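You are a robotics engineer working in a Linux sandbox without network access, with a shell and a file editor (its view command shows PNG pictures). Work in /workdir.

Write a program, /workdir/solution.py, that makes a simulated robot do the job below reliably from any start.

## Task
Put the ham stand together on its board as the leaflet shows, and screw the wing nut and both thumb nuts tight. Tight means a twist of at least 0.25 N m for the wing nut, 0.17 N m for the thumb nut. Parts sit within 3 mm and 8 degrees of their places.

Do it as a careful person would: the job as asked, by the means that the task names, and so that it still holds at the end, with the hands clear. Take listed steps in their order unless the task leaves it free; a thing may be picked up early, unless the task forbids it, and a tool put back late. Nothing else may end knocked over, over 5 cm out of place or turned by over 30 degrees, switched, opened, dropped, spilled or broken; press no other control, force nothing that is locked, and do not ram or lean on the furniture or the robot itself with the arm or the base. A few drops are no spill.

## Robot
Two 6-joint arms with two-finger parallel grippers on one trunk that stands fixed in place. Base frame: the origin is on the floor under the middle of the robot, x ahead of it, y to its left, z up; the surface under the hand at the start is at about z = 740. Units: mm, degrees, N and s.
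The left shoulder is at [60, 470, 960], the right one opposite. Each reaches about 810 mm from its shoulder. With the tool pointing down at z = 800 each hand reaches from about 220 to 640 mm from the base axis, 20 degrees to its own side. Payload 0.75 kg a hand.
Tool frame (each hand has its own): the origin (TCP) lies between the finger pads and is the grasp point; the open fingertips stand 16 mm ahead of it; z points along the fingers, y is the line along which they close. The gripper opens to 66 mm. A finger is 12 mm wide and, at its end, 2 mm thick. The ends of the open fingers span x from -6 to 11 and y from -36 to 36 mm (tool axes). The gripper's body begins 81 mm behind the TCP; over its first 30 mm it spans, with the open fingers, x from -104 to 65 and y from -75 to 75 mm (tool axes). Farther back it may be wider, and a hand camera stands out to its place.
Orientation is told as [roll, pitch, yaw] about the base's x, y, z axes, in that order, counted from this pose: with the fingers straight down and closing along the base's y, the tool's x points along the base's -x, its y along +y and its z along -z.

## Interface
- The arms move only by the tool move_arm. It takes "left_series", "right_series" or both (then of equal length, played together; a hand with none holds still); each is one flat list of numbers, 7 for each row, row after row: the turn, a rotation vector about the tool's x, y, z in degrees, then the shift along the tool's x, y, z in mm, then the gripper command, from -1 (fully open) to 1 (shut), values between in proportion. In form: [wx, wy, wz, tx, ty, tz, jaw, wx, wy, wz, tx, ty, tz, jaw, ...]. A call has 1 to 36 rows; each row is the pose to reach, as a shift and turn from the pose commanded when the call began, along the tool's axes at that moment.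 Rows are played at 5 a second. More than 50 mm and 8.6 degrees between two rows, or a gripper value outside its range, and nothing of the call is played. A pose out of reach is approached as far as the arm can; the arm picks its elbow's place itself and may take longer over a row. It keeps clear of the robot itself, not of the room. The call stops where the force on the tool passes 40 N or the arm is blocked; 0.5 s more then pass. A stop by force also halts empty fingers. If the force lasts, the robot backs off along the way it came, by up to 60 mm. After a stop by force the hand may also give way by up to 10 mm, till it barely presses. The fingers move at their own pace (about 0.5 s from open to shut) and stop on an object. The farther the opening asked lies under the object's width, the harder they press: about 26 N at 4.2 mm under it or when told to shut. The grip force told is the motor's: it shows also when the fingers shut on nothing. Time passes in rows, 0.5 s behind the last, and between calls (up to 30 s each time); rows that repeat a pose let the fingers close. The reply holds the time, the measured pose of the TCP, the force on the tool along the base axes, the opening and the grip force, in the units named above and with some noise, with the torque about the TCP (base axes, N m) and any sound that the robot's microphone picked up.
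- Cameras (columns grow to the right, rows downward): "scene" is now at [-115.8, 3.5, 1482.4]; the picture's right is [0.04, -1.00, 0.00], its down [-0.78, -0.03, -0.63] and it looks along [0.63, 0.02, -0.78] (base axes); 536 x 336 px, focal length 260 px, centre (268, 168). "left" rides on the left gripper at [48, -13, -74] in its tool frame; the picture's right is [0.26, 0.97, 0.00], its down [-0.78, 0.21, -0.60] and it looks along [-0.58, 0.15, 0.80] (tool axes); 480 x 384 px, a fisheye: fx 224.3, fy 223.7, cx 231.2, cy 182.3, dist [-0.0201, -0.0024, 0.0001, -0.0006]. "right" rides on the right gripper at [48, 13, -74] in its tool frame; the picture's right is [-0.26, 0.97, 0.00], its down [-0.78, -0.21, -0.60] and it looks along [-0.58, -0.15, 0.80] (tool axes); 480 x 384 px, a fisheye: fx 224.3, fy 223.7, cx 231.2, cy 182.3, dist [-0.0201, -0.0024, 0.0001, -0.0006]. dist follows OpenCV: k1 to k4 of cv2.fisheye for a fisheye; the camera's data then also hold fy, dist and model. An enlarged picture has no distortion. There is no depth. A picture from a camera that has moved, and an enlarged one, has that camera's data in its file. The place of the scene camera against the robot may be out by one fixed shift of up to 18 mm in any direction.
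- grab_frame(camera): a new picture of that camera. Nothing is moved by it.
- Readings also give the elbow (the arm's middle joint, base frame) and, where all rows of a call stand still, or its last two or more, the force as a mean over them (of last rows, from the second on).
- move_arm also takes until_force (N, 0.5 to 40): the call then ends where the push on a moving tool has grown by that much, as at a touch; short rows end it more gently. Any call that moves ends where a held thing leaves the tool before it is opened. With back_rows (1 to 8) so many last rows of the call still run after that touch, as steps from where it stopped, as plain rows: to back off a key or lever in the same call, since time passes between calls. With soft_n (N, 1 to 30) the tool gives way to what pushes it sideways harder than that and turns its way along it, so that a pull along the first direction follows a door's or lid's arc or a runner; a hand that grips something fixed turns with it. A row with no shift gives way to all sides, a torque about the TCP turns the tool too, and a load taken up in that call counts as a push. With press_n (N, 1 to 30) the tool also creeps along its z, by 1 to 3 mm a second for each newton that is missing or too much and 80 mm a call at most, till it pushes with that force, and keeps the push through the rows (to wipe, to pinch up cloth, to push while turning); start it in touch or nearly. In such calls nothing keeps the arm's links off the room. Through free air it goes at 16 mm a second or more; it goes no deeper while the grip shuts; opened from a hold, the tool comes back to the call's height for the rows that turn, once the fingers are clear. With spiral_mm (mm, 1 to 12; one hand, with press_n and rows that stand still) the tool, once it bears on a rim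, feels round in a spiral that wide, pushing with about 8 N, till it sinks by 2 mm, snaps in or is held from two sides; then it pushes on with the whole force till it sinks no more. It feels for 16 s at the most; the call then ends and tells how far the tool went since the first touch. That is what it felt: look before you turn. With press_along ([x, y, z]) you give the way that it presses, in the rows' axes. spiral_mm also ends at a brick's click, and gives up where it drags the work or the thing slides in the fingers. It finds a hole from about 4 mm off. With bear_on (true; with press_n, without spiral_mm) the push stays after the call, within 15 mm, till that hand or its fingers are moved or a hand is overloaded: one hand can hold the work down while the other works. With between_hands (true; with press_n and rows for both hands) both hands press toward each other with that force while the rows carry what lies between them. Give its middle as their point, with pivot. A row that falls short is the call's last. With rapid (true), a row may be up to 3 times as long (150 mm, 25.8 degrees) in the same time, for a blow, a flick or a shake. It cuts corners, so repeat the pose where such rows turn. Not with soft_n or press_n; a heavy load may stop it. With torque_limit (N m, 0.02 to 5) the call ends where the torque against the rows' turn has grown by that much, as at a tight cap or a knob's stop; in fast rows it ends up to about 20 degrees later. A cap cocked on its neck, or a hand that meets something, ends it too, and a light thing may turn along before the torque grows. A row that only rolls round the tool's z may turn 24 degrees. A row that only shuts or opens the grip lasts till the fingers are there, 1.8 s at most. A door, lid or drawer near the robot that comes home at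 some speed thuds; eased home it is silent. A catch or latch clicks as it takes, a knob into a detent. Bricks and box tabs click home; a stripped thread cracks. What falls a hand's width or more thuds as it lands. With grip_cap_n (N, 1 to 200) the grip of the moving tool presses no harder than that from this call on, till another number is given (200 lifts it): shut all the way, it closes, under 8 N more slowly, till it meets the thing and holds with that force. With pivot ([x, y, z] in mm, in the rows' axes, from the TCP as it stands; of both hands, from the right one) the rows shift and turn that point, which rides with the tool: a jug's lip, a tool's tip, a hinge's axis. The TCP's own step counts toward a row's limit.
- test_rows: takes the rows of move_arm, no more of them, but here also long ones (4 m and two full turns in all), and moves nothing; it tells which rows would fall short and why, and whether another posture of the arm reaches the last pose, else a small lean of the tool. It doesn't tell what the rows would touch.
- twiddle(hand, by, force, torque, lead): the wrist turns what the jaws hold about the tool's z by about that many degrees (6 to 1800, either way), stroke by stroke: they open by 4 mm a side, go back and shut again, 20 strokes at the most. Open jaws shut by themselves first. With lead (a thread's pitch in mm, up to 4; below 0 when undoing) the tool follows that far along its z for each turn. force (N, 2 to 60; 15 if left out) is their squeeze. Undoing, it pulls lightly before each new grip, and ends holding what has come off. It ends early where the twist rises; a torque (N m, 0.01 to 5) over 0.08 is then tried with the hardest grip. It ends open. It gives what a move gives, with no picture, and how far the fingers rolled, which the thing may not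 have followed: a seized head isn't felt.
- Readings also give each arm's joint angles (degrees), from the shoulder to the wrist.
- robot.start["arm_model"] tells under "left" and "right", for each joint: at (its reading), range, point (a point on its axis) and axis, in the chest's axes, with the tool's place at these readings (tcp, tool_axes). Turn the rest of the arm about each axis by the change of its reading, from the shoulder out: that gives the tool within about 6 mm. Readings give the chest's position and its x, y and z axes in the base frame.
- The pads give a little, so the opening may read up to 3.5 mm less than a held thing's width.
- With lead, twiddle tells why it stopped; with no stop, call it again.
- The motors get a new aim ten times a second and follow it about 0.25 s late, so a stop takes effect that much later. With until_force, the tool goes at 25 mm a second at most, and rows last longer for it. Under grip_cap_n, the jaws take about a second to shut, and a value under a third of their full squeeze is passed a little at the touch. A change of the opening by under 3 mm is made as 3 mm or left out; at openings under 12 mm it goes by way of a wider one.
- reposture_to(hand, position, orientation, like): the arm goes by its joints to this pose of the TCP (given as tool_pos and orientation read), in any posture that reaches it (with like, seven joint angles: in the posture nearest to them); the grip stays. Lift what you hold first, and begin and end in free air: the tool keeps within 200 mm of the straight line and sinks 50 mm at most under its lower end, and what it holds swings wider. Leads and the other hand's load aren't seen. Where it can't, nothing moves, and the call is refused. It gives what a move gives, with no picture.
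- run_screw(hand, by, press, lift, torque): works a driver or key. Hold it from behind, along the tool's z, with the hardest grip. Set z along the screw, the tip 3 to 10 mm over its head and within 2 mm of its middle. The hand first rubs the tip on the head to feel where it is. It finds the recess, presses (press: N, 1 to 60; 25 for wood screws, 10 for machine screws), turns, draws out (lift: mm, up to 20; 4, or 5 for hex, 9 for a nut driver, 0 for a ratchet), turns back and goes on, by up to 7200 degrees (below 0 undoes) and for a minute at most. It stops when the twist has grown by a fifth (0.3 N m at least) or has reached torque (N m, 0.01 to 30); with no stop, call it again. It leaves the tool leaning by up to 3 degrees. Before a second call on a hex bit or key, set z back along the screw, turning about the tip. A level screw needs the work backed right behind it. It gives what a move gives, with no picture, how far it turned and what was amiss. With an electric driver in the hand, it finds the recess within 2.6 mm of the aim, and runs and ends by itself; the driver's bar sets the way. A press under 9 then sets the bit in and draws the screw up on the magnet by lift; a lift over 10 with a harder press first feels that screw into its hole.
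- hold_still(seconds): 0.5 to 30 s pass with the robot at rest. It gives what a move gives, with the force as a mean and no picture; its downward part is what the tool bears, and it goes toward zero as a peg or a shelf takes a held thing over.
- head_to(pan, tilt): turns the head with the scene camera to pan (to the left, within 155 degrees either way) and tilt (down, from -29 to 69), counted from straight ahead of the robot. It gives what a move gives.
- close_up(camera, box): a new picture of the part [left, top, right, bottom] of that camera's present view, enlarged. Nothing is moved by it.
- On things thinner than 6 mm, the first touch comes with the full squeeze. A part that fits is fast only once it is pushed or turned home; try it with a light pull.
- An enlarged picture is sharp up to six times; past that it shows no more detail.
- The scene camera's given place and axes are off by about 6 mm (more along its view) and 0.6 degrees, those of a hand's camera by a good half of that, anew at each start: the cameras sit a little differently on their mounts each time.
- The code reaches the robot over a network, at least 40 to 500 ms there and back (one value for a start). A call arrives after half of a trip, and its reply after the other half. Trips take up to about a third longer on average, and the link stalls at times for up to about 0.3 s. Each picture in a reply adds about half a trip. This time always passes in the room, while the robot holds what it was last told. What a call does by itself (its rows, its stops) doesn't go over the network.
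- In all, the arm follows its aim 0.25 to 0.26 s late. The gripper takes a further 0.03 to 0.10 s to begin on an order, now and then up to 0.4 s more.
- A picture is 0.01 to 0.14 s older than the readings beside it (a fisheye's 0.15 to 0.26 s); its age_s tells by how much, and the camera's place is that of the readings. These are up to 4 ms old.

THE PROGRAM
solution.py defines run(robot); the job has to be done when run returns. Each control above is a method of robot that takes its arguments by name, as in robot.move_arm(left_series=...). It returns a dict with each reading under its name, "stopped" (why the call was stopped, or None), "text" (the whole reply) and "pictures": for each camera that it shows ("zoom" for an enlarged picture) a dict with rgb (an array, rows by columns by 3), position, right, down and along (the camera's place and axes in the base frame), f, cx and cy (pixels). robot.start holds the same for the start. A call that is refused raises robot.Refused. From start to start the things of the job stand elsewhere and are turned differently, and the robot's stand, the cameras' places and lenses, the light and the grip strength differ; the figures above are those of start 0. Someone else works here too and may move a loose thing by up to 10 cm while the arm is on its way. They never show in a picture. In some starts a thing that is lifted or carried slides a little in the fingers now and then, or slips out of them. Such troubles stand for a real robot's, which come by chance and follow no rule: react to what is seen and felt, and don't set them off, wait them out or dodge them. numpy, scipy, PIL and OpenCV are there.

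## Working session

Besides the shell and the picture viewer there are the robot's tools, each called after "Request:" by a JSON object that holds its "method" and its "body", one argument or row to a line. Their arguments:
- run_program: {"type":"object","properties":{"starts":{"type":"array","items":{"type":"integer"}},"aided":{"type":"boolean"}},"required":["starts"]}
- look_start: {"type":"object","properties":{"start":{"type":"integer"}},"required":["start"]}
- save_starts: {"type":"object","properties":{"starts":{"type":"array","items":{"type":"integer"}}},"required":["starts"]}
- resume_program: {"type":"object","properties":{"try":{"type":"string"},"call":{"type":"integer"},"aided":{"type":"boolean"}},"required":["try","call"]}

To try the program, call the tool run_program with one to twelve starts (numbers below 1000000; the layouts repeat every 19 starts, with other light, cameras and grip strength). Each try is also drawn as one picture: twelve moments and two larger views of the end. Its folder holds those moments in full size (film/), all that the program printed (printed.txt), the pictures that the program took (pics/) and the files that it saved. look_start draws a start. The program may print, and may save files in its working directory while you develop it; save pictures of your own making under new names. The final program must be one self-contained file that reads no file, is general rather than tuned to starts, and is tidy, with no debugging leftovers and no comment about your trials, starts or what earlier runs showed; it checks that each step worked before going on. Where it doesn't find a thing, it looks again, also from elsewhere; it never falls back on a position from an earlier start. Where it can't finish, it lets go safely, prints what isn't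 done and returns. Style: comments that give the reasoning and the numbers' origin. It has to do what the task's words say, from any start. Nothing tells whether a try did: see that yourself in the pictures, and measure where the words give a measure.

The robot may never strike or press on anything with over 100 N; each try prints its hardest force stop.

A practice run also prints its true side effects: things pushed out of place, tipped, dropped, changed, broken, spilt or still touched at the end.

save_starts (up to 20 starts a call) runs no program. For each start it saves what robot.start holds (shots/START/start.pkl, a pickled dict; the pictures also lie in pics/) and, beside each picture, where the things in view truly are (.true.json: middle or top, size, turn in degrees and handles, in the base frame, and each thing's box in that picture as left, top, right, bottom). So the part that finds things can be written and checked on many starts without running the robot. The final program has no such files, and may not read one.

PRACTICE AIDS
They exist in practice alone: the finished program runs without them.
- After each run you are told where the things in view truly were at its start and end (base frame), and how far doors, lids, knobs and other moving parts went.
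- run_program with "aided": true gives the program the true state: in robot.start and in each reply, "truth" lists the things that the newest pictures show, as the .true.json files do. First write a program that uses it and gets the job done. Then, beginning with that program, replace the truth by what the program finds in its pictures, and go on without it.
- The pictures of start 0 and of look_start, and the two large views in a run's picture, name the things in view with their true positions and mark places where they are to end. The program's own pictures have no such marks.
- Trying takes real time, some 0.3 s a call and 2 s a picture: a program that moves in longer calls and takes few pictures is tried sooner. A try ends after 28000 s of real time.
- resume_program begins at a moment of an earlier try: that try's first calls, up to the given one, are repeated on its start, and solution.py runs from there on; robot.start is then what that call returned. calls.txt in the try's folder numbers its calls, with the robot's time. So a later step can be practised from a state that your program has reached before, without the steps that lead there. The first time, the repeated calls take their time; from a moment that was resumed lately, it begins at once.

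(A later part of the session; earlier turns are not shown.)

```bash
cd /workdir/dev; cat e_hand.py h_eyes.py
```

```text
# ---------------------------------------------------------------------------
# The arms. Link lengths and limits are those of robot.start["arm_model"].
# ---------------------------------------------------------------------------
AXES = np.array([(0, 0, 1), (0, 1, 0), (0, 1, 0), (1, 0, 0), (0, 1, 0), (1, 0, 0)], float)
LINKS = np.array([(0, 0, 0), (0, 0, 0), (59.55, 0, 300), (200, 0, 0), (100, 0, 0), (104.7, 0, 0)])
FLANGE_TO_TCP = pose((95.05, 0, 0), rot((0, 90 * DEG, 0)))
UPPER_ARM, FOREARM, WRIST_TO_TCP = norm(LINKS[2]), 300.0, 199.75
# Kept off the stops, off the stretched elbow (-79) and off the straight wrist (0).
LOWEST, HIGHEST = np.radians([(-120, -95, -62, -150, 12, -170), (120, 64, 82, 150, 120, 170)])
DOWN = np.diag([-1.0, 1.0, -1.0])   # the tool's axes at orientation [0, 0, 0]
FULL_OPENING, FINGERTIP = 66.0, 15.6
PAD_X = 3.5     # the middle of the fingertips lies so far off the tool's z axis
# Measured by moving each joint to and fro: it stops short of its aim by FRICTION
# and hangs beyond it by SAG.
FRICTION = np.radians([0.28, 0.58, 0.38, 0.13, 0.1, 0.27])
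SAG = np.radians([0.0, 0.35, 0.1, 0.0, 0.1, 0.0])
WIND_BACK = np.radians([0.6, 0.8, 0.7, 0.8, 0.8, 1.2])     # enough to take up each joint's slack
JOINT_PACE = np.radians([3.5, 3.5, 3.5, 6, 6, 7])          # in one row of a free move


def chain(shoulder, q):
    """The frames of the six links, then the tool's."""
    frames = [pose(shoulder)]
    for axis, link, angle in zip(AXES, LINKS, q):
        frames.append(frames[-1] @ pose(link, rot(axis * angle)))
    return frames[1:] + [frames[-1] @ FLANGE_TO_TCP]


def joint_angles(shoulder, T):
    """The joint angles for a tool pose, elbow up. Out of reach gives the stretched arm."""
    wrist = T[:3, 3] - WRIST_TO_TCP * T[:3, 2] - shoulder
    d, offset = norm(wrist), np.arctan2(LINKS[2, 0], LINKS[2, 2])
    at_shoulder = np.arccos(np.clip((UPPER_ARM ** 2 + d ** 2 - FOREARM ** 2) / (2 * UPPER_ARM * d), -1, 1))
    at_elbow = np.arccos(np.clip((UPPER_ARM ** 2 + FOREARM ** 2 - d ** 2) / (2 * UPPER_ARM * FOREARM), -1, 1))
    q0 = np.arctan2(wrist[1], wrist[0])
    q1 = np.pi / 2 - np.arctan2(wrist[2], norm(wrist[:2])) - at_shoulder - offset
    q2 = np.pi / 2 + offset - at_elbow
    M = (rot(UP * q0) @ rot((0, q1 + q2, 0))).T @ T[:3, :3] @ FLANGE_TO_TCP[:3, :3].T
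    return np.array([q0, q1, q2, np.arctan2(M[1, 0], -M[2, 0]), np.arccos(np.clip(M[0, 0], -1, 1)),
                     np.arctan2(M[0, 1], M[0, 2])])


def joint_margin(q):
    return min((q - LOWEST).min(), (HIGHEST - q).min())


def joint_line(start, goal, fineness=1):
    n = int(fineness * (abs(goal - start) / JOINT_PACE).max()) + 1
    return [start + (goal - start) * (k + 1) / n for k in range(n)]


def between(A, B, share):
    return pose(A[:3, 3] + share * (B[:3, 3] - A[:3, 3]), A[:3, :3] @ rot(share * rotvec(inv(A) @ B)))


def gap(A, B):
    """Distance in mm and angle in degrees between two poses."""
    return norm(A[:3, 3] - B[:3, 3]), norm(rotvec(inv(A) @ B)) / DEG


def finger_corners(opening, side, depths):
    """A finger is a wedge; these slopes were fitted to its outline in the hand's camera."""
    return [(x, side * (opening / 2 + y), FINGERTIP - d)
            for d in depths for x in (-1.3 - 0.34 * d, 9.0 + 0.185 * d) for y in (0.088 * d - 0.06, 1.21 + 0.467 * d)]


def fingertips_shape(opening):
    s = Shape()
    for side in (-1, 1):
        corners = finger_corners(opening, side, (0, 24))
        s.solid(corners)
        for a, b in ((0, 2), (2, 3), (0, 4), (3, 7)):   # the edges of its outline
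            s.line(corners[a], corners[b], 0.15)
    return s


# The gripper's body as boxes in the tool's axes: rail, hand camera, bracket, motor.
GRIPPER_BOXES = (((-34, 34), (-75, 75), (-120, -81)), ((34, 62), (-26, 26), (-125, -62)),
                 ((-104, -34), (-28, 28), (-150, -81)), ((-30, 30), (-30, 30), (-200, -120)))


def gripper_shape(opening):
    s = Shape()
    for side in (-1, 1):
        s.solid(finger_corners(opening, side, (0, 55)))
        s.box((-18, 18), side * (opening / 2 + np.array([0, 28])), (-81, FINGERTIP - 55))
    for box in GRIPPER_BOXES[:1] + GRIPPER_BOXES[2:]:
        s.box(*box)
    return s


class Trouble(Exception):
    """A step didn't work out; it may on another try."""


class Stopped(Trouble):
    """A move ended early: the arm met something, or lost what it held."""


class Hand:
    """An arm as a frame of the belief. Its states are the errors of its joint readings:
    a fixed offset, a give under its own weight, and a rest that changes as it moves."""
    OFFSET = np.radians([0.7, 0.9, 0.9, 2.0, 2.0, 3.5])
    GIVE = np.radians([0.4, 0.4])
    REST = np.radians([0.1, 0.1, 0.12, 0.25, 0.25, 0.3])

    def __init__(self, robot, belief, side):
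        self.robot, self.side, self.sign = robot, side, 1 if side == "left" else -1
        start = robot.start
        self.shoulder = np.add(start["chest position"], start["arm_model"][side]["point"][1])
        self.value, self.q, self.known_pose = np.zeros(14), None, (None, None)
        belief.enrol(self, np.r_[self.OFFSET, self.GIVE, self.REST])
        self.read(start)
        self.aim, self.way = self.reading, np.zeros(6)
        self.opening, self.held, self.transfer = FULL_OPENING, None, None
        self.mount = inv(self.reading) @ camera_pose(start["pictures"][side])
        self.camera = Frame(belief, self.mount, spread(2.5, 3.4, 0.35, 0.35), parent=self)
        self.fingers = Frame(belief, np.eye(4), np.zeros(6), parent=self)
        self.lens = View(start["pictures"][side], self.camera)

    def nudge(self, d):
        self.value = self.value + d

    def error_basis(self, q):
        """How the joints' errors follow from the states; the give goes with each lever."""
        fore = np.cos(q[1] + q[2])
        levers = np.zeros((6, 2))
        levers[1, 0], levers[2, 1] = 0.6 * fore + 0.8 * np.sin(q[1] + 0.2), fore
        return np.c_[np.eye(6), levers, np.eye(6)]

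    @property
    def true_q(self):
        return self.q + self.error_basis(self.q) @ self.value

    @property
    def T(self):
        key = (self.q.tobytes(), self.value.tobytes())
        if key != self.known_pose[0]:
            self.known_pose = key, chain(self.shoulder, self.true_q)[-1]
        return self.known_pose[1]

    def jacobian(self):
        frames = chain(self.shoulder, self.true_q)
        turns = np.array([F[:3, :3] @ axis for F, axis in zip(frames, AXES)])
        twists = np.c_[np.cross([F[:3, 3] for F in frames[:6]], turns), turns].T
        J = np.zeros((6, len(self.belief.cov)))
        J[:, self.at] = twists @ self.error_basis(self.q)
        return J

    def joints_for(self, T):
        """What the joints will read when the tool truly is at T."""
        q = joint_angles(self.shoulder, T)
        return q - self.error_basis(q) @ self.value

    def read(self, reply):
        turn = Rotation.from_euler("xyz", reply[self.side + "_orientation"], degrees=True).as_matrix()
        self.width = reply[self.side + "_grip_width"]
        self.take_reading(pose(reply[self.side + "_tool_pos"], turn @ DOWN))

    def take_reading(self, T):
        q = joint_angles(self.shoulder, T)
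        if self.q is not None:      # the rest is new after a move of some 30 degrees
            keep = np.exp(-(abs(q - self.q) + 0.3 * abs(q - self.q).max()) / (30 * DEG))
            self.belief.fade(self.at[8:], keep, self.REST * np.sqrt(1 - keep ** 2))
            self.value = np.r_[self.value[:8], self.value[8:] * keep]
        self.reading, self.q = T, q

    def bodies(self):
        """What of this arm may hide things from a camera."""
        frames, forearm = chain(self.shoulder, self.true_q), Shape()
        forearm.box((-30, 320), (-32, 32), (-32, 32))
        return [Body(self.T, gripper_shape(self.width), 1.5), Body(frames[2], forearm, 5.0)]

    # --- Motion. The robot doesn't tell its aim, so it is tracked here. ---
    def aims_along(self, path):
        """Aims that lead each joint by its friction, in the way that it moves."""
        aims, last = [], self.q
        for q in path:
            moving = abs(q - last) > 0.1 * DEG
            self.way, last = np.where(moving, np.sign(q - last), self.way), np.where(moving, q, last)
            aims.append(chain(self.shoulder, q + self.way * FRICTION - SAG)[-1])
        return aims

    def rows_through(self, aims, pace):
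        """Fill in rows so that none is longer than pace mm or pace / 5 degrees."""
        rows, last = [], self.aim
        for aim in aims:
            mm, degrees = gap(last, aim)
            n = int(max(mm / pace, degrees / min(8.0, 1 + pace / 5))) + 1
            rows += [between(last, aim, (k + 1) / n) for k in range(n)]
            last = aim
        return rows

    @property
    def jaw(self):
        return 1 - 2 * self.opening / FULL_OPENING

    def series(self, rows):
        steps = [inv(self.aim) @ row for row in rows]
        return [float(x) for D in steps for x in (*rotvec(D) / DEG, *D[:3, 3], self.jaw)]

    def account(self, reply, aim):
        """Take in the reply to a move toward this aim; a stop puts the aim where the tool is."""
        self.read(reply)
        self.aim = self.reading if reply["stopped"] else aim
        if reply["stopped"]:
            self.way = np.zeros(6)

    def anchor(self, share=1.0):
        """At rest in free air the aim leads the reading by the friction: let the tracked aim
        agree with that. Whatever a move fell short by is thus made up for in the next."""
        self.aim = between(self.aim, chain(self.shoulder, self.q + self.way * FRICTION - SAG)[-1], share)

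    def play(self, aims, pace=30.0, **options):
        return play_together({self: aims}, pace, **options)

    def grip(self, opening):
        self.opening = float(np.clip(opening, 0, FULL_OPENING))
        self.play([self.aim] * 2)

    def relax(self):
        """Aim at where the tool is, with no lead: it then pushes on nothing and stays put."""
        self.way = np.zeros(6)
        self.play(self.aims_along([self.q]))

    def roll(self, degrees, pace=23.0, **options):
        """Turn the last joint alone, pace degrees in a row. Returns the reply."""
        turns = np.linspace(0, degrees, int(abs(degrees) / pace) + 2)[1:]
        series = [float(x) for turn in (*turns, degrees) for x in (0, 0, turn, 0, 0, 0, self.jaw)]
        reply = self.robot.move_arm(**{self.side + "_series": series}, **options)
        self.account(reply, self.aim @ flat(yaw=degrees * DEG))
        note("roll", round(degrees), "q5", self.q[5] / DEG, "z", self.T[2, 3], "F", reply[self.side + "_ft_force"], "M", reply[self.side + "_wrist_torque"], "w", self.width, level=2)  # DEV
        return reply

    def follow(self, way):
        """Go through these true joint angles, halting at each so as not to cut the corner."""
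        path = [q for a, b in zip(way, way[1:]) for q in joint_line(a, b) + [b]]
        self.play(self.aims_along([q - self.error_basis(q) @ self.value for q in path + path[-1:]]), 48.0)
        self.anchor()

    def line(self, start, goal, step):
        n = int(max(gap(start, goal)[0] / step, gap(start, goal)[1] / 5)) + 1
        return [self.joints_for(between(start, goal, (k + 1) / n)) for k in range(n)]

    def glide(self, goal, pace=15.0, start=None, **options):
        """Move the tool along a straight line."""
        path = self.line(self.T if start is None else start, goal, 0.9 * pace)
        return self.play(self.aims_along(path), pace, **options)

    def sink(self, depth, pace, **options):
        """Lower the aim straight down. No joint is led anew, so none jumps sideways."""
        return self.play([shifted(self.aim, UP * -depth)], pace, **options)

    def lift(self, height):
        self.glide(shifted(self.T, UP * height), 8.0)
        self.anchor()

    def arrive(self, goal, rise=0.0, tolerance=0.6, tries=4):
        """Come down to a pose exactly, from rise mm above it.

        Friction leaves a plain move some millimetres off, but the same approach repeats to
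        half a millimetre if every joint comes from the same side. So the joints are wound
        back, the approach is rehearsed, and what it missed by is added to the next."""
        top, target = shifted(goal, UP * rise), self.joints_for(goal)
        way = np.where(self.joints_for(shifted(goal, UP * -1)) >= target, 1.0, -1.0)
        for attempt in range(tries):
            over = self.joints_for(top)
            path = self.line(self.T, top, 12)[:-1] if gap(self.T, top)[0] > 12 else []
            path += [over - way * WIND_BACK * share for share in (1, 1, 0.67, 0.33, 0)]
            aims = self.aims_along(path + (self.line(top, goal, 6) if rise else []))
            self.play(aims + aims[-1:], 20.0)
            if self.T[2, 3] - goal[2, 3] > (4 if attempt else 8):   # more than friction accounts for
                raise Stopped("something is in the way")
            miss = self.miss(goal)
            self.anchor(1.0 if miss > 2 else 0.5)   # half of a small miss is mere scatter
            note("arrive", self.side, (self.T[:3, 3] - goal[:3, 3]).round(1), round(gap(self.T, goal)[1], 2), level=2)  # DEV
            if miss < tolerance:
                break
        return miss

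    def miss(self, goal):
        """How far the fingertips, or the underside of what they hold, are off their place."""
        point = self.held.value[:3, 3] if self.held else UP * FINGERTIP
        return norm((carry(self.T, point) - carry(goal, point)) * (1, 1, 0.6)) + 0.2 * gap(self.T, goal)[1]


def play_together(aims, pace, **options):
    """Play the hands' aims, in as many calls as it takes. Returns the last reply."""
    rows = {hand: hand.rows_through(poses, pace) for hand, poses in aims.items()}
    count = max(map(len, rows.values()))
    rows = {hand: r + r[-1:] * (count - len(r)) for hand, r in rows.items()}
    done = 0
    while done < count:
        n = 1   # a call has 36 rows at most, and its turns must stay under a half turn
        while n < min(36, count - done) and all(gap(h.aim, r[done + n])[1] < 165 for h, r in rows.items()):
            n += 1
        series = {hand.side + "_series": hand.series(r[done:done + n]) for hand, r in rows.items()}
        reply = next(iter(aims)).robot.move_arm(**series, **options)
        done += n
        for hand, r in rows.items():
            hand.account(reply, r[done - 1])
        if reply["stopped"]:
            raise Stopped(reply["stopped"])
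    return reply


# ---------------------------------------------------------------------------
# Looking: enlarged pictures of just what matters, fitted into the belief
# ---------------------------------------------------------------------------
class Eyes:
    """Takes the pictures. Like a Hand it has a side, a camera and a lens: the scene camera's."""
    side = "scene"

    def __init__(self, robot, table, hands):
        self.robot, self.table, self.hands, self.belief = robot, table, hands, table.belief
        robot.head_to(pan=0, tilt=52)
        picture = robot.grab_frame(camera="scene")["pictures"]["scene"]
        self.camera = Frame(self.belief, camera_pose(picture), spread(12, 12, 0.6, 0.6))
        self.lens = View(picture, self.camera)

    def enlarge(self, source, low, high):
        box = np.r_[np.maximum(np.floor(low), 0), np.minimum(np.ceil(high), source.lens.size)]
        picture = self.robot.close_up(camera=source.side, box=[int(x) for x in box])["pictures"]["zoom"]
        if source is not self:      # the picture tells the newest reading of the arm
            source.take_reading(camera_pose(picture) @ inv(source.mount))
        return picture

    def survey(self):
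        """The whole table, stitched from six enlarged pictures."""
        whole = self.robot.grab_frame(camera="scene")["pictures"]["scene"]
        grid = table_grid(20).reshape(-1, 3)
        uv = np.clip(self.lens.project(np.vstack([grid, grid[grid[:, 0] < 580] + 170 * UP])), 0, self.lens.size)
        us, vs = (np.linspace(uv[:, k].min(), uv[:, k].max(), n + 1) for k, n in ((0, 3), (1, 2)))
        tiles = [self.enlarge(self, (us[i] - 2, vs[j] - 2), (us[i + 1] + 2, vs[j + 1] + 2))
                 for i in range(3) for j in range(2)]
        return View(stitch(whole, tiles), self.camera)

    def zoom(self, source, points, margin):
        """A view of these points with so many mm about them, or None if they are out of sight."""
        lens = source.lens
        uv = lens.project(np.reshape(points, (-1, 1, 3)) + margin * np.vstack([np.eye(3), -np.eye(3)])).reshape(-1, 2)
        if lens.contains(uv).mean() < 0.2:
            return None
        uv = np.clip(uv, 0, lens.size)
        shape = lens.size if source is self else np.full(2, lens.size.min())
        size = shape * np.clip((np.ptp(uv, axis=0) / shape).max(), 1 / 6, 1)    # sharp up to six times
        low = np.clip((uv.min(0) + uv.max(0) - size) / 2, 0, lens.size - size)
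        return View(self.enlarge(source, low, low + size), source.camera)

    def blockers(self):
        return self.table.known + [body for hand in self.hands for body in hand.bodies()]

    def see(self, view, things, least=0.55, blockers=None):
        """Learn from a view if it shows the things where the belief allows them to be."""
        if view is None:
            return False
        before = self.belief.save()
        was = [t.T for t in things]  # DEV
        sightings = fit_edges(self.belief, [view], things, blockers or self.blockers())
        counts = [len(s.points) for s in sightings]
        support = np.average([s.support for s in sightings], weights=counts) if sum(counts) >= 15 else 0.0
        record(self, view, things, sightings, support, was, before)  # DEV
        if support < least:
            self.belief.restore(before)
        return support >= least

    def insist(self, view, things, allow):
        """See the things, after allow(far) has let them move: a little, then if need be far."""
        for far in (False, True):
            before = self.belief.save()
            allow(far)
            if self.see(view, things):
                return True
            self.belief.restore(before)
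        return False

    def outline(self, thing):
        return carry(thing.T, np.vstack(thing.shape.corners))

    def look_at(self, source, thing):
        """Whether a loose thing is still about where it was; if so, its pose is sharpened."""
        margin = 8 + 3 * thing.doubt(source.camera, thing.middle)
        turn = bool(thing.kind.period)
        moves = spread(0.3, 0.05, 0.05, 0.5 * turn), spread(4, 1, 2, 10 * turn)
        return self.insist(self.zoom(source, self.outline(thing), margin), [thing], lambda far: thing.loosen(moves[far]))

    def learn_mount(self, hand):
        """Find where the hand's camera sits against the fingers, from a narrow and a wide opening."""
        for opening in (60, 20, 60):
            hand.grip(opening)
            hand.fingers.shape, hand.fingers.name = fingertips_shape(hand.width), "fingers"
            points = carry(hand.T, np.vstack(hand.fingers.shape.corners))
            view = self.zoom(hand, points, 2 + 3 * hand.fingers.doubt(hand.camera, hand.T[:3, 3]))
            self.see(view, [hand.fingers], 0.7, [hand.fingers])
        return hand.fingers.doubt(hand.camera, hand.T[:3, 3]) < 0.7
```

```bash
cd /workdir/dev; cat f_plan.py g_layout.py
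```

```text
# ---------------------------------------------------------------------------
# Keeping clear: points on the arm against the solids of everything else
# ---------------------------------------------------------------------------
def points_on_box(xs, ys, zs, step):
    axes = [np.linspace(min(a), max(a), int(abs(a[1] - a[0]) / step) + 2) for a in (xs, ys, zs)]
    points = np.array(list(itertools.product(*axes)))
    return points[((points == points.min(0)) | (points == points.max(0))).any(1)]


@functools.lru_cache(maxsize=64)
def points_on_shape(shape, step):
    """Points along every line between two corners of each solid."""
    points = []
    for corners in shape.corners:
        for a, b in itertools.combinations(corners, 2):
            points += list(np.linspace(a, b, int(norm(a - b) / step) + 2))
    points = np.array(points)
    return points[np.unique((points / (0.7 * step)).round(), axis=0, return_index=True)[1]]


BODY_POINTS = np.vstack([points_on_box(*box, 18) for box in GRIPPER_BOXES])


def gripper_spheres(opening):
    """Centres in the tool's axes and radii. The body keeps 6 mm more room than the fingers."""
    fingers = np.vstack([finger_corners(opening, side, (0, 4, 9, 15, 22, 30, 40, 50, 62, 75)) for side in (-1, 1)])
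    fingers[:, 0] = np.clip(fingers[:, 0], -18, 18)
    fingers[:, 1] = np.clip(fingers[:, 1], -opening / 2 - 28, opening / 2 + 28)
    fingers = np.vstack([fingers, fingers * (0, 1, 1) + (PAD_X, 0, 0)])
    return np.vstack([fingers, BODY_POINTS]), np.r_[np.zeros(len(fingers)), np.full(len(BODY_POINTS), 6.0)]


def robot_body(shoulder):
    """The table, the robot's deck and the arm's own foot, measured in the scene picture."""
    s = Shape()
    s.box((-500, 1500), (-1500, 1500), (0, TABLE_Z))
    s.box((-500, 150), (-700, 700), (0, 835))
    s.post(*shoulder[:2], (835, 900), 100, slack=0)
    s.post(*shoulder[:2], (900, 1020), 65, slack=0)
    return Body(np.eye(4), s)


class Room:
    """What one arm, with this opening and this load, has to keep clear of."""

    def __init__(self, hand, bodies, opening, load=None):
        self.hand = hand
        self.points, self.radii = gripper_spheres(opening)
        if load is not None:
            self.points, self.radii = np.vstack([self.points, load]), np.r_[self.radii, np.zeros(len(load))]
        self.solids = []
        for body in [robot_body(hand.shoulder)] + list(bodies):
            for planes, corners in zip(body.shape.solids, body.shape.corners):
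                corners = carry(body.T, corners)
                self.solids.append((planes @ inv(body.T), corners.min(0), corners.max(0)))
        self.low, self.high = (np.array([s[k] for s in self.solids]) for k in (1, 2))

    def gaps(self, q, within=30.0):
        """The room left toward each solid that is near, at these true joint angles."""
        frames = chain(self.hand.shoulder, q)
        forearm = carry(frames[2], np.outer(np.arange(50, 301, 25), (1, 0, 0)))
        points = np.vstack([carry(frames[-1], self.points), forearm])
        radii = np.r_[self.radii, np.full(len(forearm), 40.0)]
        near = (self.low < points.max(0) + 40 + within).all(1) & (self.high > points.min(0) - 40 - within).all(1)
        gaps = [within]
        for k in np.flatnonzero(near):
            planes, low, high = self.solids[k]
            outside = norm(np.maximum(0, np.maximum(low - points, points - high))) - radii
            some = outside < within
            if some.any():
                by_planes = (points[some] @ planes[:, :3].T + planes[:, 3]).max(1) - radii[some]
                gaps.append(np.where(outside[some] + radii[some] > 0, np.maximum(by_planes, outside[some]), by_planes).min())
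        return np.array(gaps)

    def crowding(self, T, rise):
        """The cost of coming down to a tool pose from rise mm above it; infinite on a touch."""
        cost = 0.0
        for lift in np.linspace(0, rise, int(rise / 35) + 2):
            gaps = self.gaps(joint_angles(self.hand.shoulder, shifted(T, UP * lift)), within=15.0)
            if gaps.min() < 0.7:
                return np.inf
            cost = max(cost, (6 / (gaps + 1) - 6 / 16).sum())
        return cost

    def route(self, start, goal, margin, scatter=0):
        """Joint angles from start to goal by way of raised and drawn-in poses, and of so many
        poses scattered about those; or None."""
        shoulder, nodes = self.hand.shoulder, [start, goal]
        for q in (start, goal):
            T = chain(shoulder, q)[-1]
            inward = (shoulder - T[:3, 3]) * (1, 1, 0)
            for share, z in itertools.product((0, 0.07, 0.2, 0.45), (T[2, 3] + 30, T[2, 3] + 80, 980, 1060, 1140)):
                if z > T[2, 3] - 40:
                    nodes.append(joint_angles(shoulder, shifted(T, inward * share + UP * (z - T[2, 3]))))
            nodes += [joint_angles(shoulder, T @ pose(UP * -back)) for back in (40, 80)]
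        random = np.random.default_rng(scatter)
        nodes += [np.clip(q + random.normal(0, 2.5 * JOINT_PACE), LOWEST + DEG, HIGHEST - DEG)
                  for q in random.choice(nodes, scatter)]
        nodes = nodes[:2] + [q for q in nodes[2:] if joint_margin(q) > 0 and self.gaps(q).min() > margin]
        at_ends = [self.gaps(q).min() for q in (start, goal)]
        cost = norm((np.array(nodes)[:, None] - nodes) * (3, 3, 2, 1, 1, 0.5)) + 0.15
        cost[1], cost[:, 0] = np.inf, np.inf
        clear = set()

        def is_clear(a, b):
            path = joint_line(nodes[a], nodes[b], 1.6)
            for k in sorted(range(len(path)), key=lambda k: k % 4):
                # Next to a tight end the way need be no wider than it is there.
                needed = min(margin, *(room - 1 + abs(path[k] - q).max() / DEG for room, q in zip(at_ends, (start, goal))))
                if self.gaps(path[k], margin + 1).min() < needed:
                    return False
            return True

        while True:
            total, before = dijkstra(np.where(np.isinf(cost), 0, cost), indices=0, return_predecessors=True)
            if np.isinf(total[1]):
                return None
            way = [1]
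            while way[0]:
                way.insert(0, before[way[0]])
            for edge in zip(way, way[1:]):
                if edge not in clear and not is_clear(*edge):
                    cost[edge] = np.inf
                    break
                clear.add(edge)
            else:
                return [nodes[k] for k in way]


# ---------------------------------------------------------------------------
# Grips. The jaws always close level; the tool may lean about that line.
# ---------------------------------------------------------------------------
HOVER = 12.0            # a part is aimed from so far above what it is to meet
LOOK_HEIGHT = 30.0      # the hand looks at a thing from so far above the end of its way


class Grip:
    def __init__(self, point, closing, width, lean, beyond, top, cost=0.0, pad_x=PAD_X):
        """The pads meet the part at point, with the fingertips so far beyond it.
        There the part reaches up to top."""
        R = rot(UP * (closing - 90) * DEG) @ DOWN @ rot((0, lean * DEG, 0))
        self.contact = np.array([pad_x, 0, FINGERTIP - beyond])
        self.pose = pose(np.array(point) - R @ self.contact, R)
        self.width, self.lean = width, lean
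        self.opening = min(FULL_OPENING, max(width + 14, 30))
        self.rise = top + 8 - carry(self.pose, UP * FINGERTIP)[2]   # lifts the fingers clear of the part
        # A positive lean puts the hand's camera on top, where it sees what lies below.
        self.cost = cost + abs(lean) / (25 if lean > 0 else 12)

    def dearer(self, by, opening=None):
        twin = copy.copy(self)
        twin.cost, twin.opening = self.cost + by, opening or self.opening
        return twin


def grips(points, closings, width, leans, beyond, top, **more):
    found = [Grip(p, c, width, lean, beyond, top, **more) for p in points for c in closings for lean in leans]
    return found + [g.dearer(1.0, width + 8) for g in found if width + 8 < g.opening]     # for tight places


ALONG, ACROSS, ALL_ROUND = (0, 180), (90, 270), range(0, 360, 15)
SLIGHT, STEEP = (0, 12, -12, 24, -24, 36), (0, 15, 30, 45, 55, 65, 75, -20, -40)
GRIPS = {
    CRADLE: grips([(0, 21, 16), (0, -21, 16)], ALONG, 44, SLIGHT, 8, 34)
    + grips([(31, 0, 7), (-31, 0, 7)], ACROSS, 24, SLIGHT, 4, 20, cost=1.0),
    DISH: grips([(0, 0, 19)], ALL_ROUND, 58, SLIGHT, 9, 20),
    UPRIGHT: grips([(0, 0, 122)], ACROSS, 40, STEEP, 14, 152) + grips([(0, 0, 122)], ALONG, 50, STEEP, 14, 152, cost=0.5),
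    ARM: grips([(0, 0, 11)], ACROSS, 40, SLIGHT, 8, 20),
    WING_NUT: grips([(0, 0, 7)], ACROSS, 17, SLIGHT, 4.5, 20, pad_x=0.0)
    + grips([(0, 0, 13)], ALONG, 41, SLIGHT, 7, 20, cost=1.0),
    YOKE: grips([(0, 36, 64), (0, -36, 64)], (70, 90, 110, 250, 270, 290), 11, STEEP, 10, 104)
    + grips([(0, 0, 23)], ALONG, 15, [0], 3, 30),
    BAR: grips([(0, 0, 7)], ACROSS, 20, SLIGHT, 4.5, 12)
    + grips([(-18, 0, 7), (18, 0, 7)], ACROSS, 20, SLIGHT, 4.5, 12, cost=1.5)
    + grips([(0, 0, 10)], ACROSS, 20, [0], 2.5, 12, cost=4.0),      # above a tray's rim
    THUMB_NUT: grips([(0, 0, 7)], ALL_ROUND, 24, SLIGHT, 4.5, 12, pad_x=0.0)
    + grips([(0, 0, 10)], ALL_ROUND, 24, [0], 2.5, 12, cost=4.0, pad_x=0.0),
}
# The board is drawn along by the foot of its rod and by a pin.
ROD_GRIPS = [g for z in (70, 90) for g in grips([(ROD_X, 0, z)], ALL_ROUND, 8, (55, -45, -55), 17, z + 8, cost=z / 20 - 3.5)]
PIN_GRIPS = grips([(PINS_X - 35, 0, 39), (PINS_X + 35, 0, 39)], ALL_ROUND, 8, (0, 15, 30), 5.5, 46)


def turned_variants(kind, T):
    """All poses in which the part looks as it does at T."""
    period = kind.period or 30 * DEG
    return [T @ flat(yaw=k * period) for k in range(round(2 * np.pi / period))]


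def strain(hand, T, rise):
    """The cost of the postures at a tool pose and rise mm above it; infinite out of reach."""
    margin = min(joint_margin(joint_angles(hand.shoulder, shifted(T, UP * lift))) for lift in (0, rise))
    return np.inf if margin < 0 else max(0.0, 1 - margin / (20 * DEG)) * 2


class Transfer:
    """A hand and a grip that take a thing from one pose to another."""

    def __init__(self, cost, hand, grip, source, target):
        self.cost, self.hand, self.grip, self.source, self.target = cost, hand, grip, source, target
        self.to_seat, self.troubles = False, 0

    def reverse(self):
        """The thing is to go back where it came from."""
        self.target, self.to_seat = self.source, False


def plan_transfer(hands, shape, choices, source, targets, lift, bodies):
    """The cheapest Transfer to one of the targets, coming down from lift mm above; or None."""
    options = []
    for hand in hands:
        if max(norm(T[:3, 3] - hand.shoulder) for T in (source, targets[0])) > 950:
            continue
        for grip in choices:
            first = grip.cost + strain(hand, source @ grip.pose, grip.rise + LOOK_HEIGHT)
            if first < np.inf:
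                options += [Transfer(first + strain(hand, T @ grip.pose, max(lift, grip.rise)), hand, grip, source, T)
                            for T in targets]
    best, rooms, at_source = None, {}, {}

    def crowding(option, T, rise):
        hand, grip = option.hand, option.grip
        key = hand, grip.opening, id(T)
        if key not in rooms:
            rooms[key] = Room(hand, bodies + [Body(T, shape)], grip.opening)
        return rooms[key].crowding(T @ grip.pose, rise)

    for option in sorted(options, key=lambda o: o.cost):
        limit = best.cost if best else np.inf
        if option.cost + 1.0 >= limit:      # the ground under the fingertips alone costs that much
            break
        key = option.hand, option.grip
        if key not in at_source:
            at_source[key] = crowding(option, source, option.grip.rise + LOOK_HEIGHT)
        option.cost += at_source[key]
        if option.cost < limit:
            option.cost += crowding(option, option.target, option.grip.rise + LOOK_HEIGHT)
            best = option if option.cost < limit else best
    return best


def vantage(room, point, distance, bearing=0.0):
    """A tool pose from which the hand's camera sees a point from above and from about
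    this distance; bearing turns the line of sight from the arm's own direction."""
    hand, options = room.hand, []
    ahead = np.arctan2(*(point - hand.shoulder)[1::-1])
    for turn, lean, stretch in itertools.product((0, -25, 25), (0, 15, 30, 45), (1, 1.3, 1.7, 2.2)):
        R = rot(UP * (ahead + (bearing + turn) * DEG)) @ DOWN @ rot((0, -lean * DEG, 0))
        # The point shows above the fingers in the picture, where they hide nothing.
        T = pose(point - R @ (hand.mount[:3, 3] + stretch * distance * np.array([-0.2, 0, 0.98])), R)
        options.append((strain(hand, T, 0) + abs(turn) / 25 + lean / 30 + 3 * (stretch - 1), T))
    for cost, T in sorted(options, key=lambda o: o[0]):
        if cost < np.inf and room.gaps(joint_angles(hand.shoulder, T), 46).min() > 45:
            return T
    return None


# ---------------------------------------------------------------------------
# Who takes what where. The thumb nuts are turned with an upright tool 260 mm over
# the table, which a hand can do only within about 510 mm of its shoulder. So the
# board is first drawn near one hand, and parts that it couldn't reach later are
# passed over to its side.
# ---------------------------------------------------------------------------
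AWKWARD = 7.0       # a Transfer that costs more has little room or reach to spare
Thread = collections.namedtuple("Thread", "pitch torque opening")
# M8 and M6. The torques are the task's and half as much again; the jaws open wide enough to pass the nut.
THREADS = {WING_NUT: Thread(1.25, 0.38, 52), THUMB_NUT: Thread(1.0, 0.26, 38)}


class Seat:
    """A part's place on the finished stand, in the board's axes. It goes onto base,
    whose pins or rim it meets entry mm above that place."""

    def __init__(self, base, x, y, z, yaw, entry):
        self.base, self.T, self.entry = base, flat(x, y, BOARD_TOP + z, yaw * DEG), entry


class Layout:
    def __init__(self, table, hands):
        self.table, self.hands = table, hands
        t = table
        self.seats = {      # in the leaflet's order
            t.cradle: Seat(t.board, PINS_X, 0, 0, 0, 15.7),
            t.dish: Seat(t.board, RING_X, 0, 0, 0, 6.5),
            t.upright: Seat(t.board, ROD_X, 0, 0, 0, 178),
            t.arm: Seat(t.board, ROD_X + 15, 0, 140, 0, 38),
            t.wing_nut: Seat(t.board, ROD_X, 0, 160, 0, 18),
            t.yoke: Seat(t.arm, SOCKET_X, 0, 142, 0, 18),
            t.bar: Seat(t.yoke, SOCKET_X, 0, 222, 90, 24),
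            t.nuts[0]: Seat(t.yoke, SOCKET_X, 36, 234, 0, 12),
            t.nuts[1]: Seat(t.yoke, SOCKET_X, -36, 234, 0, 12),
        }
        self.movable = [t.bar, t.wing_nut, *t.nuts]
        self.way = []       # the poses that the board is still to go through

    def seat_pose(self, thing, planned=False):
        """The place of a part: by the plan, or taken from what it goes onto as that really stands."""
        base = self.table.board if planned else self.seats[thing].base
        on_base = inv(self.seats[base].T) if base in self.seats else np.eye(4)
        return base.T @ on_base @ self.seats[thing].T

    def bodies(self, *without):
        return [t for t in self.table.known if t not in without] + self.table.clutter

    def nearest_hand(self, T):
        return min(self.hands, key=lambda h: norm(h.shoulder - T[:3, 3]))

    def plan_step(self, thing, source):
        """The Transfer of a part to its seat, in the room as it will be at its turn."""
        order = list(self.seats)
        earlier = order[:order.index(thing)]
        bodies = self.bodies(thing, *earlier) + [Body(self.seat_pose(t, planned=True), t.shape) for t in earlier]
        choices = [g for g in GRIPS[thing.kind] if g.lean == 0 or thing.kind not in THREADS]
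        targets = turned_variants(thing.kind, self.seat_pose(thing, planned=True))
        return plan_transfer(self.hands, thing.shape, choices, source, targets, self.seats[thing].entry + HOVER, bodies)

    def is_swept(self, thing, T):
        """Whether the board, on its way, would come too close to a thing at T."""
        points = carry(T, points_on_shape(thing.shape, 15))
        poses = self.board_sweep(self.way)
        gaps = [self.table.board.shape.distance(carry(inv(B), points)).min() for B in poses]
        return min(gaps) < min(gaps[0] - 2, 20)

    def is_free(self, thing, T):
        """Whether a thing at T leaves room for the fingers and for the board's way."""
        points = carry(T, points_on_shape(thing.shape, 15))
        return not self.is_swept(thing, T) and all(
            b.shape.distance(carry(inv(b.T), points)).min() > 25 for b in self.bodies(thing, *self.table.trays))

    def is_on_board(self, thing):
        return self.table.ground(thing.T[None, :3, 3])[0] == TABLE_Z + BOARD_TOP

    def spots(self, thing, hands):
        """Free poses for a thing that these hands reach, the handiest first, no two close together."""
        places = self.table.free_places(min(thing.kind.radius, 40) + 8)
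        reach = np.array([norm((places - hand.shoulder)[:, :2]) for hand in hands])
        cost = (np.maximum(0, abs(reach - 390) - 70) ** 2).sum(0) / 100 + 0.03 * norm(places - thing.T[:3, 3])
        tried, ahead = [], yaw_of(self.table.board.T)
        for k in np.argsort(cost):
            if len(tried) < 10 and reach[:, k].max() < 680 and all(norm(places[k] - other) > 35 for other in tried):
                for yaw in (ahead + np.pi / 2, ahead) if thing.kind.period else (0,):
                    T = flat(*places[k], yaw)
                    if self.table.is_level(carry(T, np.vstack(thing.shape.corners))) and self.is_free(thing, T):
                        tried.append(places[k])
                        yield T

    def plan_to(self, hands, thing, source, target):
        return plan_transfer(hands, thing.shape, GRIPS[thing.kind], source, turned_variants(thing.kind, target),
                             HOVER, self.bodies(thing))

    def plan_move(self, thing, spots):
        """A cheap Transfer of a thing to one of the first spots that a hand can take it to."""
        plans = (self.plan_to(self.hands, thing, thing.T, T) for T in spots)
        return min(itertools.islice(filter(None, plans), 3), key=lambda p: p.cost, default=None)

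    def plan_hop(self, thing):
        """The next Transfer on a part's way to a place from which it can go to its seat."""
        def is_handy(T):
            step = self.plan_step(thing, T)
            return step is not None and step.cost < AWKWARD

        taker = self.nearest_hand(self.seat_pose(thing, planned=True))
        if self.plan_to([taker], thing, thing.T, thing.T):
            return self.plan_move(thing, filter(is_handy, self.spots(thing, [taker])))
        # The other hand has to pass it over, mostly by the gap between the dish and the cradle.
        gap_spots = [self.table.board.T @ flat(GAP_X, y, BOARD_TOP, 90 * DEG)
                     for y in (-48, -22, 0, 22, 48) if abs(y) + thing.kind.radius < 72]
        pairs = [(self.plan_to(self.hands, thing, thing.T, T), self.plan_to([taker], thing, T, T))
                 for T in gap_spots + list(self.spots(thing, self.hands))]
        return min(filter(all, pairs), key=lambda p: p[0].cost + p[1].cost, default=[None])[0]

    def board_sweep(self, way):
        poses = [self.table.board.T]
        for goal in way:
            poses += [between(poses[-1], goal, share) for share in (0.2, 0.4, 0.6, 0.8, 1.0)]
        return poses

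    def board_cost(self, x, y, yaw):
        """How awkward the rest of the job is with the board at these poses (arrays)."""
        def at(bx, by):
            return np.stack([x + bx * np.cos(yaw) - by * np.sin(yaw), y + bx * np.sin(yaw) + by * np.cos(yaw)], -1)

        def beyond(value, limit, scale):
            return (np.maximum(0, value - limit) / scale) ** 2

        t = self.table
        studs = np.min([np.maximum(*(norm(at(SOCKET_X, k) - h.shoulder[:2]) for k in (-36, 36))) for h in self.hands], 0)
        yoke = norm(at(SOCKET_X, 0) - self.nearest_hand(t.yoke.T).shoulder[:2])
        rod = norm(at(ROD_X, 0) - self.nearest_hand(t.upright.T).shoulder[:2])
        front = np.min([at(a, b)[..., 0] for a in (-220, 220) for b in (-75, 75)], 0)
        return (beyond(studs, 480, 12) + beyond(yoke, 640, 35) + beyond(rod, 680, 35)
                + beyond(-front, -t.edge - 8, 12) + beyond(-front, -205, 12))

    def plan_board(self, fixed=None):
        """Choose where the board goes, and a way there past all but the small parts that can be moved."""
        board = self.table.board
        self.movable = [t for t in self.movable if t is not fixed]
        now = np.array([*board.T[:2, 3], yaw_of(board.T)])
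        steps = np.mgrid[-300:41:8, -160:161:8, -40:41:4].reshape(3, -1).T * (1, 1, DEG)
        cost = self.board_cost(*(now + steps).T) + norm(steps * (1, 1, 300)) / 150
        self.way = []
        if self.board_cost(*now) < 2:
            return
        points = np.vstack([carry(b.T, points_on_shape(b.shape, 12)) for b in self.bodies(board, *self.movable)])
        points = points[points[:, 2] < TABLE_Z + 30]

        def room(T):
            return (abs(carry(inv(T), points)[:, :2]) - (220, 75)).max(1).min()

        needed = min(8.0, room(board.T) - 1)
        for step in steps[np.argsort(cost)]:
            goal = flat(*now[:2] + step[:2], TABLE_Z, now[2] + step[2])
            if room(goal) > 10:
                for turned in (None, 1, 0):     # straight there, or first toward the robot
                    way = [goal] if turned is None else [flat(goal[0, 3], now[1], TABLE_Z, now[2] + turned * step[2]), goal]
                    if all(room(T) > needed for T in self.board_sweep(way)):
                        self.way = way
                        return

    def plan_drag(self):
        """The two hands' Transfers for the next leg of the board's way, or None.
        A pin creeps along the pads under a steady pull, so the jaws close along its way."""
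        board, goal = self.table.board, self.way[0]
        rod_hand, pair = self.nearest_hand(board.T @ flat(ROD_X)), []
        for hand in self.hands:
            x, choices = (ROD_X, ROD_GRIPS) if hand is rod_hand else (PINS_X, PIN_GRIPS)
            way = carry(inv(board.T) @ goal, (x, 0, 0)) - (x, 0, 0)
            choices = [g.dearer(12 * (1 - abs(g.pose[:3, 1] @ way) / norm(way))) for g in choices]
            pair.append(plan_transfer([hand], board.shape, choices, board.T, [goal], 0, self.bodies(board)))
        return pair if all(pair) else None
```

```bash
cd /workdir/dev; sed -n 1,260p i_job.py
```

```text
# ---------------------------------------------------------------------------
# The job
# ---------------------------------------------------------------------------
WRIST_SWING = 120   # degrees either way; beyond, the gripper's bracket comes under the forearm


class Job:
    def __init__(self, robot):
        self.robot, self.belief = robot, Belief()
        self.hands = [Hand(robot, self.belief, side) for side in ("left", "right")]
        self.table = Table(self.belief)
        self.layout = Layout(self.table, self.hands)
        self.eyes = Eyes(robot, self.table, self.hands)
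        self.oriented = False
        self.stand = [self.table.board]     # the board and what is on it so far
        self.slack = None                   # a nut that is on its thread but not yet tight
        self.hops = collections.Counter()   # how often each part has been moved about
        self.sought = set()                 # parts that the hands have looked for
        self.ready = set()                  # parts that can go to their seats from where they lie

    # --- Getting about ---
    def other(self, hand):
        return self.hands[hand is self.hands[0]]

    def room(self, hand):
        load = carry(hand.held.value, points_on_shape(hand.held.shape, 12)) if hand.held else None
        bodies = self.layout.bodies(hand.held) + self.other(hand).bodies()
        return Room(hand, bodies, max(hand.width, hand.opening), load)

    def travel(self, hand, goal):
        target = joint_angles(hand.shoulder, goal)
        for lift in (0, 45):    # out of a tight place the way may lead straight up
            if lift:
                hand.lift(lift)
            room = self.room(hand)
            for margin, scatter in ((18, 0), (15, 60), (6, 0), (6, 100)) if room.gaps(target).min() > 0 else ():
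                way = room.route(hand.true_q, target, margin, scatter)
                if way:
                    note("travel", hand.side, goal[:3, 3].round(), "via", len(way) - 2, margin, level=2)  # DEV
                    return hand.follow(way)
        raise Trouble(f"the {hand.side} hand finds no free way")

    def park(self, hand):
        """Out of the other hand's way and of the scene camera's view."""
        goal = pose((250, 560 * hand.sign, 1100), DOWN)
        if gap(hand.T, goal)[0] > 50:
            self.travel(hand, goal)

    # --- Finding ---
    def get_bearings(self):
        table = self.table
        unknown = Shape()
        unknown.box((150, 900), (-700, 700), (TABLE_Z, TABLE_Z + ROD_TOP + 10))     # all that the table may hold
        table.clutter = [Body(np.eye(4), unknown)]
        view, tints = self.take_stock()
        if not table.board.found:
            self.search(table.board)
        for hand in self.hands:
            self.introduce(hand)
        table.map_ground(view, tints)
        note("ground", table.edge, "board", table.board.T[:3, 3].round(1), yaw_of(table.board.T) / DEG)  # DEV
        self.layout.plan_board()
        self.oriented = True

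    def take_stock(self):
        """With the hands out of the way, check every loose thing and find those that have moved."""
        table = self.table
        for hand in self.hands:
            self.park(hand)
        view = self.eyes.survey()
        tints = table.tints(view)
        loose = [t for t in table.things if t.parent is None]
        for thing in loose:
            if thing.found and not self.eyes.look_at(self.eyes, thing):
                thing.found = False
                self.ready.clear()
        for thing in loose:
            if not thing.found:
                table.find(view, thing, tints)
                note("found", thing.name, thing.found, thing.T[:3, 3].round(), level=2)  # DEV
        table.map_ground(view, tints)
        return view, tints

    def search(self, thing):
        """Go over the table with the hands' cameras, beginning where the thing was last seen."""
        points = [np.array([x, y, TABLE_Z]) for x in (290, 500) for y in range(-500, 501, 200)]
        for point in sorted(points, key=lambda p: norm(p - thing.T[:3, 3])):
            hand = self.layout.nearest_hand(pose(point))
            self.park(self.other(hand))
            goal = vantage(self.room(hand), point, 260)
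            if goal is not None:
                self.travel(hand, goal)
                view = self.eyes.zoom(hand, point, max(150, thing.kind.radius))
                if self.table.find(view, thing, self.table.tints(view), hand.bodies()):
                    note("searched", thing.name, thing.T[:3, 3].round())  # DEV
                    return
        raise Trouble(f"the {thing.name} is nowhere to be seen")

    def introduce(self, hand):
        """Let a hand learn its camera's mount and, from the board, its joints' errors."""
        board = self.table.board
        ends = [carry(board.T, (x, 0, BOARD_TOP)) for x in (-110, 90)]
        point = min(ends, key=lambda p: norm(p - hand.shoulder))
        for bearing in (-35, 35):
            goal = vantage(self.room(hand), point, 240, bearing)
            if goal is not None:
                self.travel(hand, goal)
                self.eyes.see(self.eyes.zoom(hand, point, 170), [board])
                if hand.fingers.doubt(hand.camera, hand.T[:3, 3]) > 0.7:
                    self.eyes.learn_mount(hand)
        self.park(hand)

    # --- Taking and setting down ---
    def close_in(self, hand, thing, grip, look):
        """Bring the open fingers about a thing, guided by look(), and shut them."""
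        hand.arrive(shifted(thing.T @ grip.pose, UP * grip.rise), 10, tolerance=2.5, tries=2)
        for attempt in range(4):
            if not look():
                raise Trouble(f"the {thing.name} is out of sight")
            if hand.miss(thing.T @ grip.pose) < 1.3:
                break
            hand.arrive(thing.T @ grip.pose, grip.rise, tolerance=0.9, tries=3)
        note("grasp", thing.name, "miss", carry(inv(hand.T) @ thing.T @ grip.pose, grip.contact) - grip.contact, gap(hand.T, thing.T @ grip.pose)[1], level=2)  # DEV
        hand.grip(0)
        note("width", hand.width, "of", grip.width, level=2)  # DEV
        if not -5 < hand.width - grip.width < 2.5:
            raise Trouble(f"the grip on the {thing.name} failed")

    def fetch(self, thing, transfer):
        """Take up a thing with the hand and the grip of this Transfer."""
        hand, grip = transfer.hand, transfer.grip
        note("fetch", thing.name, hand.side, "lean", grip.lean, "w", grip.width, "cost", round(transfer.cost, 1), thing.T[:3, 3].round(), "to", transfer.target[:3, 3].round())  # DEV
        self.park(self.other(hand))
        hand.opening, hand.transfer = grip.opening, transfer
        self.travel(hand, shifted(thing.T @ grip.pose, UP * (grip.rise + LOOK_HEIGHT)))
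        if not self.eyes.look_at(hand, thing):
            raise Trouble(f"the {thing.name} is out of sight")
        self.close_in(hand, thing, grip, lambda: self.eyes.look_at(hand, thing))
        transfer.source = thing.T
        # The jaws centre the thing and square it up; along the pads it stays where it was.
        contact = pose(grip.contact)
        off = inv(hand.T @ contact) @ thing.T @ grip.pose @ contact
        off = pose(off[:3, 3] * (1, 0, 1), rot(rotvec(off) * (0, 1, 0)))
        thing.put(contact @ off @ inv(grip.pose @ contact), np.zeros(6), hand)
        thing.loosen(np.r_[1.0, 0.4, 1.0, np.radians([1.2, 1.5, 1.2])], contact)
        hand.held = thing
        self.ready.discard(thing)
        if transfer.to_seat:    # of the ways that it can lie on its seat, the planned one now counts as unturned
            turn = -yaw_of(inv(self.layout.seat_pose(thing, planned=True)) @ transfer.target)
            thing.turn(turn)
            transfer.source = transfer.source @ flat(yaw=turn)
        hand.lift(35)
        self.check_load(hand)

    def check_load(self, hand, view=None):
        """See how the held thing lies; it can slide along the pads and turn between them."""
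        thing, contact = hand.held, pose(hand.transfer.grip.contact)
        moves = np.array([(0.5, 0.03, 0.5, 0.1, 0.8, 0.2), (4, 0.3, 4, 3, 7, 3)]) * np.repeat((1, DEG), 3)
        view = view or self.eyes.zoom(hand, self.eyes.outline(thing), 10)
        if not self.eyes.insist(view, [thing], lambda far: thing.loosen(moves[int(far)], contact)):
            raise Trouble(f"the {thing.name} isn't in the hand as it should be")
        note("in hand", carry(hand.held.value, (0, 0, 0)).round(1), round(hand.width, 1), level=3)  # DEV

    def let_go(self, hand, parent=None):
        hand.relax()    # or the push would drive the fingertips into the ground
        thing, hand.held = hand.held, None
        thing.ride(parent)
        thing.loosen(spread(1.0, 1.0, 1.0, 1.5 * bool(thing.kind.period)))
        hand.grip(hand.transfer.grip.opening)
        hand.lift(hand.transfer.grip.rise + 15)

    def set_down(self, hand):
        thing, target = hand.held, hand.transfer.target

        def tool_at(height):
            return shifted(target, UP * height) @ inv(thing.value)

        self.travel(hand, tool_at(35))
        with contextlib.suppress(Trouble):      # unseen, it can still be set down by feel
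            self.check_load(hand)
        hand.arrive(tool_at(10), 12, tolerance=3, tries=2)
        self.touch_down(hand, thing.T[2, 3] - target[2, 3])
        self.let_go(hand)
        rest = thing.T
        thing.put(flat(*rest[:2, 3], target[2, 3], yaw_of(rest)), np.zeros(6))
        thing.loosen(spread(6, 0.4, 0.2, 4 * bool(thing.kind.period)))
        if not self.eyes.look_at(hand, thing):
            raise Trouble(f"the {thing.name} isn't where it was put")

    def touch_down(self, hand, height):
        """Lower the hand by about height, until it trails its aim by 3.5 mm: a push of some 5 N."""
        start, aimed = hand.T[2, 3], 0.0
        for step in [height + 3.0] + [3.0] * 6:
            hand.sink(step, 4.0)
            aimed += step
            note("touch", aimed, start - hand.T[2, 3], level=2)  # DEV
            if aimed - (start - hand.T[2, 3]) > 3.5:
                return
        raise Trouble("nothing met the hand on its way down")

    def drag_board(self):
        board, layout = self.table.board, self.layout
        pair = layout.plan_drag()
        if pair is None:
            raise Trouble("the board can't be taken")
        note("drag", [(t.grip.lean, round(float(t.cost), 1)) for t in pair], layout.way[0][:3, 3].round(), yaw_of(layout.way[0]) / DEG)  # DEV
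        for transfer in pair:
            hand, grip = transfer.hand, transfer.grip
            hand.opening = grip.opening
            self.travel(hand, shifted(board.T @ grip.pose, UP * (grip.rise + LOOK_HEIGHT)))
            self.look_at_stand(hand, carry(board.T @ grip.pose, grip.contact), 120)
            self.close_in(hand, board, grip, lambda: self.look_at_stand(hand, carry(board.T @ grip.pose, grip.contact), 70))
        holds = {hand: inv(board.T) @ hand.T for hand in self.hands}
        poses = [between(board.T, layout.way[0], share) for share in np.linspace(0, 1, 17)[1:]]
        try:
            play_together({hand: hand.aims_along([hand.joints_for(T @ hold) for T in poses])
                           for hand, hold in holds.items()}, 16.0)
            layout.way.pop(0)
        except Stopped:
            pass    # a pin got away: what is left of this leg is done with a new grip
        # The board now lies where the two grips have got to.
        was, now = (np.array([T[:3, 3] for T in ends]) for ends in (holds.values(), [h.T for h in self.hands]))
        turn = flat(yaw=np.arctan2(*(now[1] - now[0])[1::-1]) - np.arctan2(*(was[1] - was[0])[1::-1]))
        board.value = shifted(turn, np.r_[(now - carry(turn, was)).mean(0)[:2], TABLE_Z])
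        board.loosen(spread(7, 0.2, 0.05, 2))
        for transfer in pair:
            hand = transfer.hand
            hand.glide(hand.T)      # ease the pull off before letting go
            hand.grip(transfer.grip.opening)
        for transfer in pair:
            transfer.hand.lift(35)
            self.look_at_stand(transfer.hand, carry(board.T @ transfer.grip.pose, transfer.grip.contact), 120)
        self.look_at_stand(self.eyes, board.T[:3, 3], 230)
        note("dragged", board.T[:3, 3], yaw_of(board.T) / DEG)  # DEV

    # --- Putting parts on the stand ---
    def look_at_stand(self, source, point, radius):
        return self.see_stand(self.eyes.zoom(source, point, radius))

    def see_stand(self, view, *more):
        """The board slides under a light touch, with all that is on it; the yoke rocks in its socket."""
        def allow(far):
            self.table.board.loosen(spread(5, 0.2, 0.05, 2) if far else spread(0.2, 0.02, 0.01, 0.05))
            for thing in self.stand[1:]:
                play = spread(0.8, 0.1, 1.5 * (thing.kind is YOKE), 2 * bool(thing.kind.period))
                thing.loosen(play if far else play / 6)

        return self.eyes.insist(view, self.stand + list(more), allow)

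    def watch(self, hand):
        """See the held part against its seat, from the hand and from the head."""
        thing = hand.held
        entry = self.layout.seats[thing].entry
        points = np.vstack([self.eyes.outline(thing), carry(self.layout.seat_pose(thing), np.outer([entry, min(0, entry - 50)], UP))])
        view = self.eyes.zoom(hand, points, 35)
        self.check_load(hand, view)
        if not any([self.see_stand(view), self.see_stand(self.eyes.zoom(self.eyes, points, 20), thing)]):
            raise Trouble("the stand is out of sight")
```

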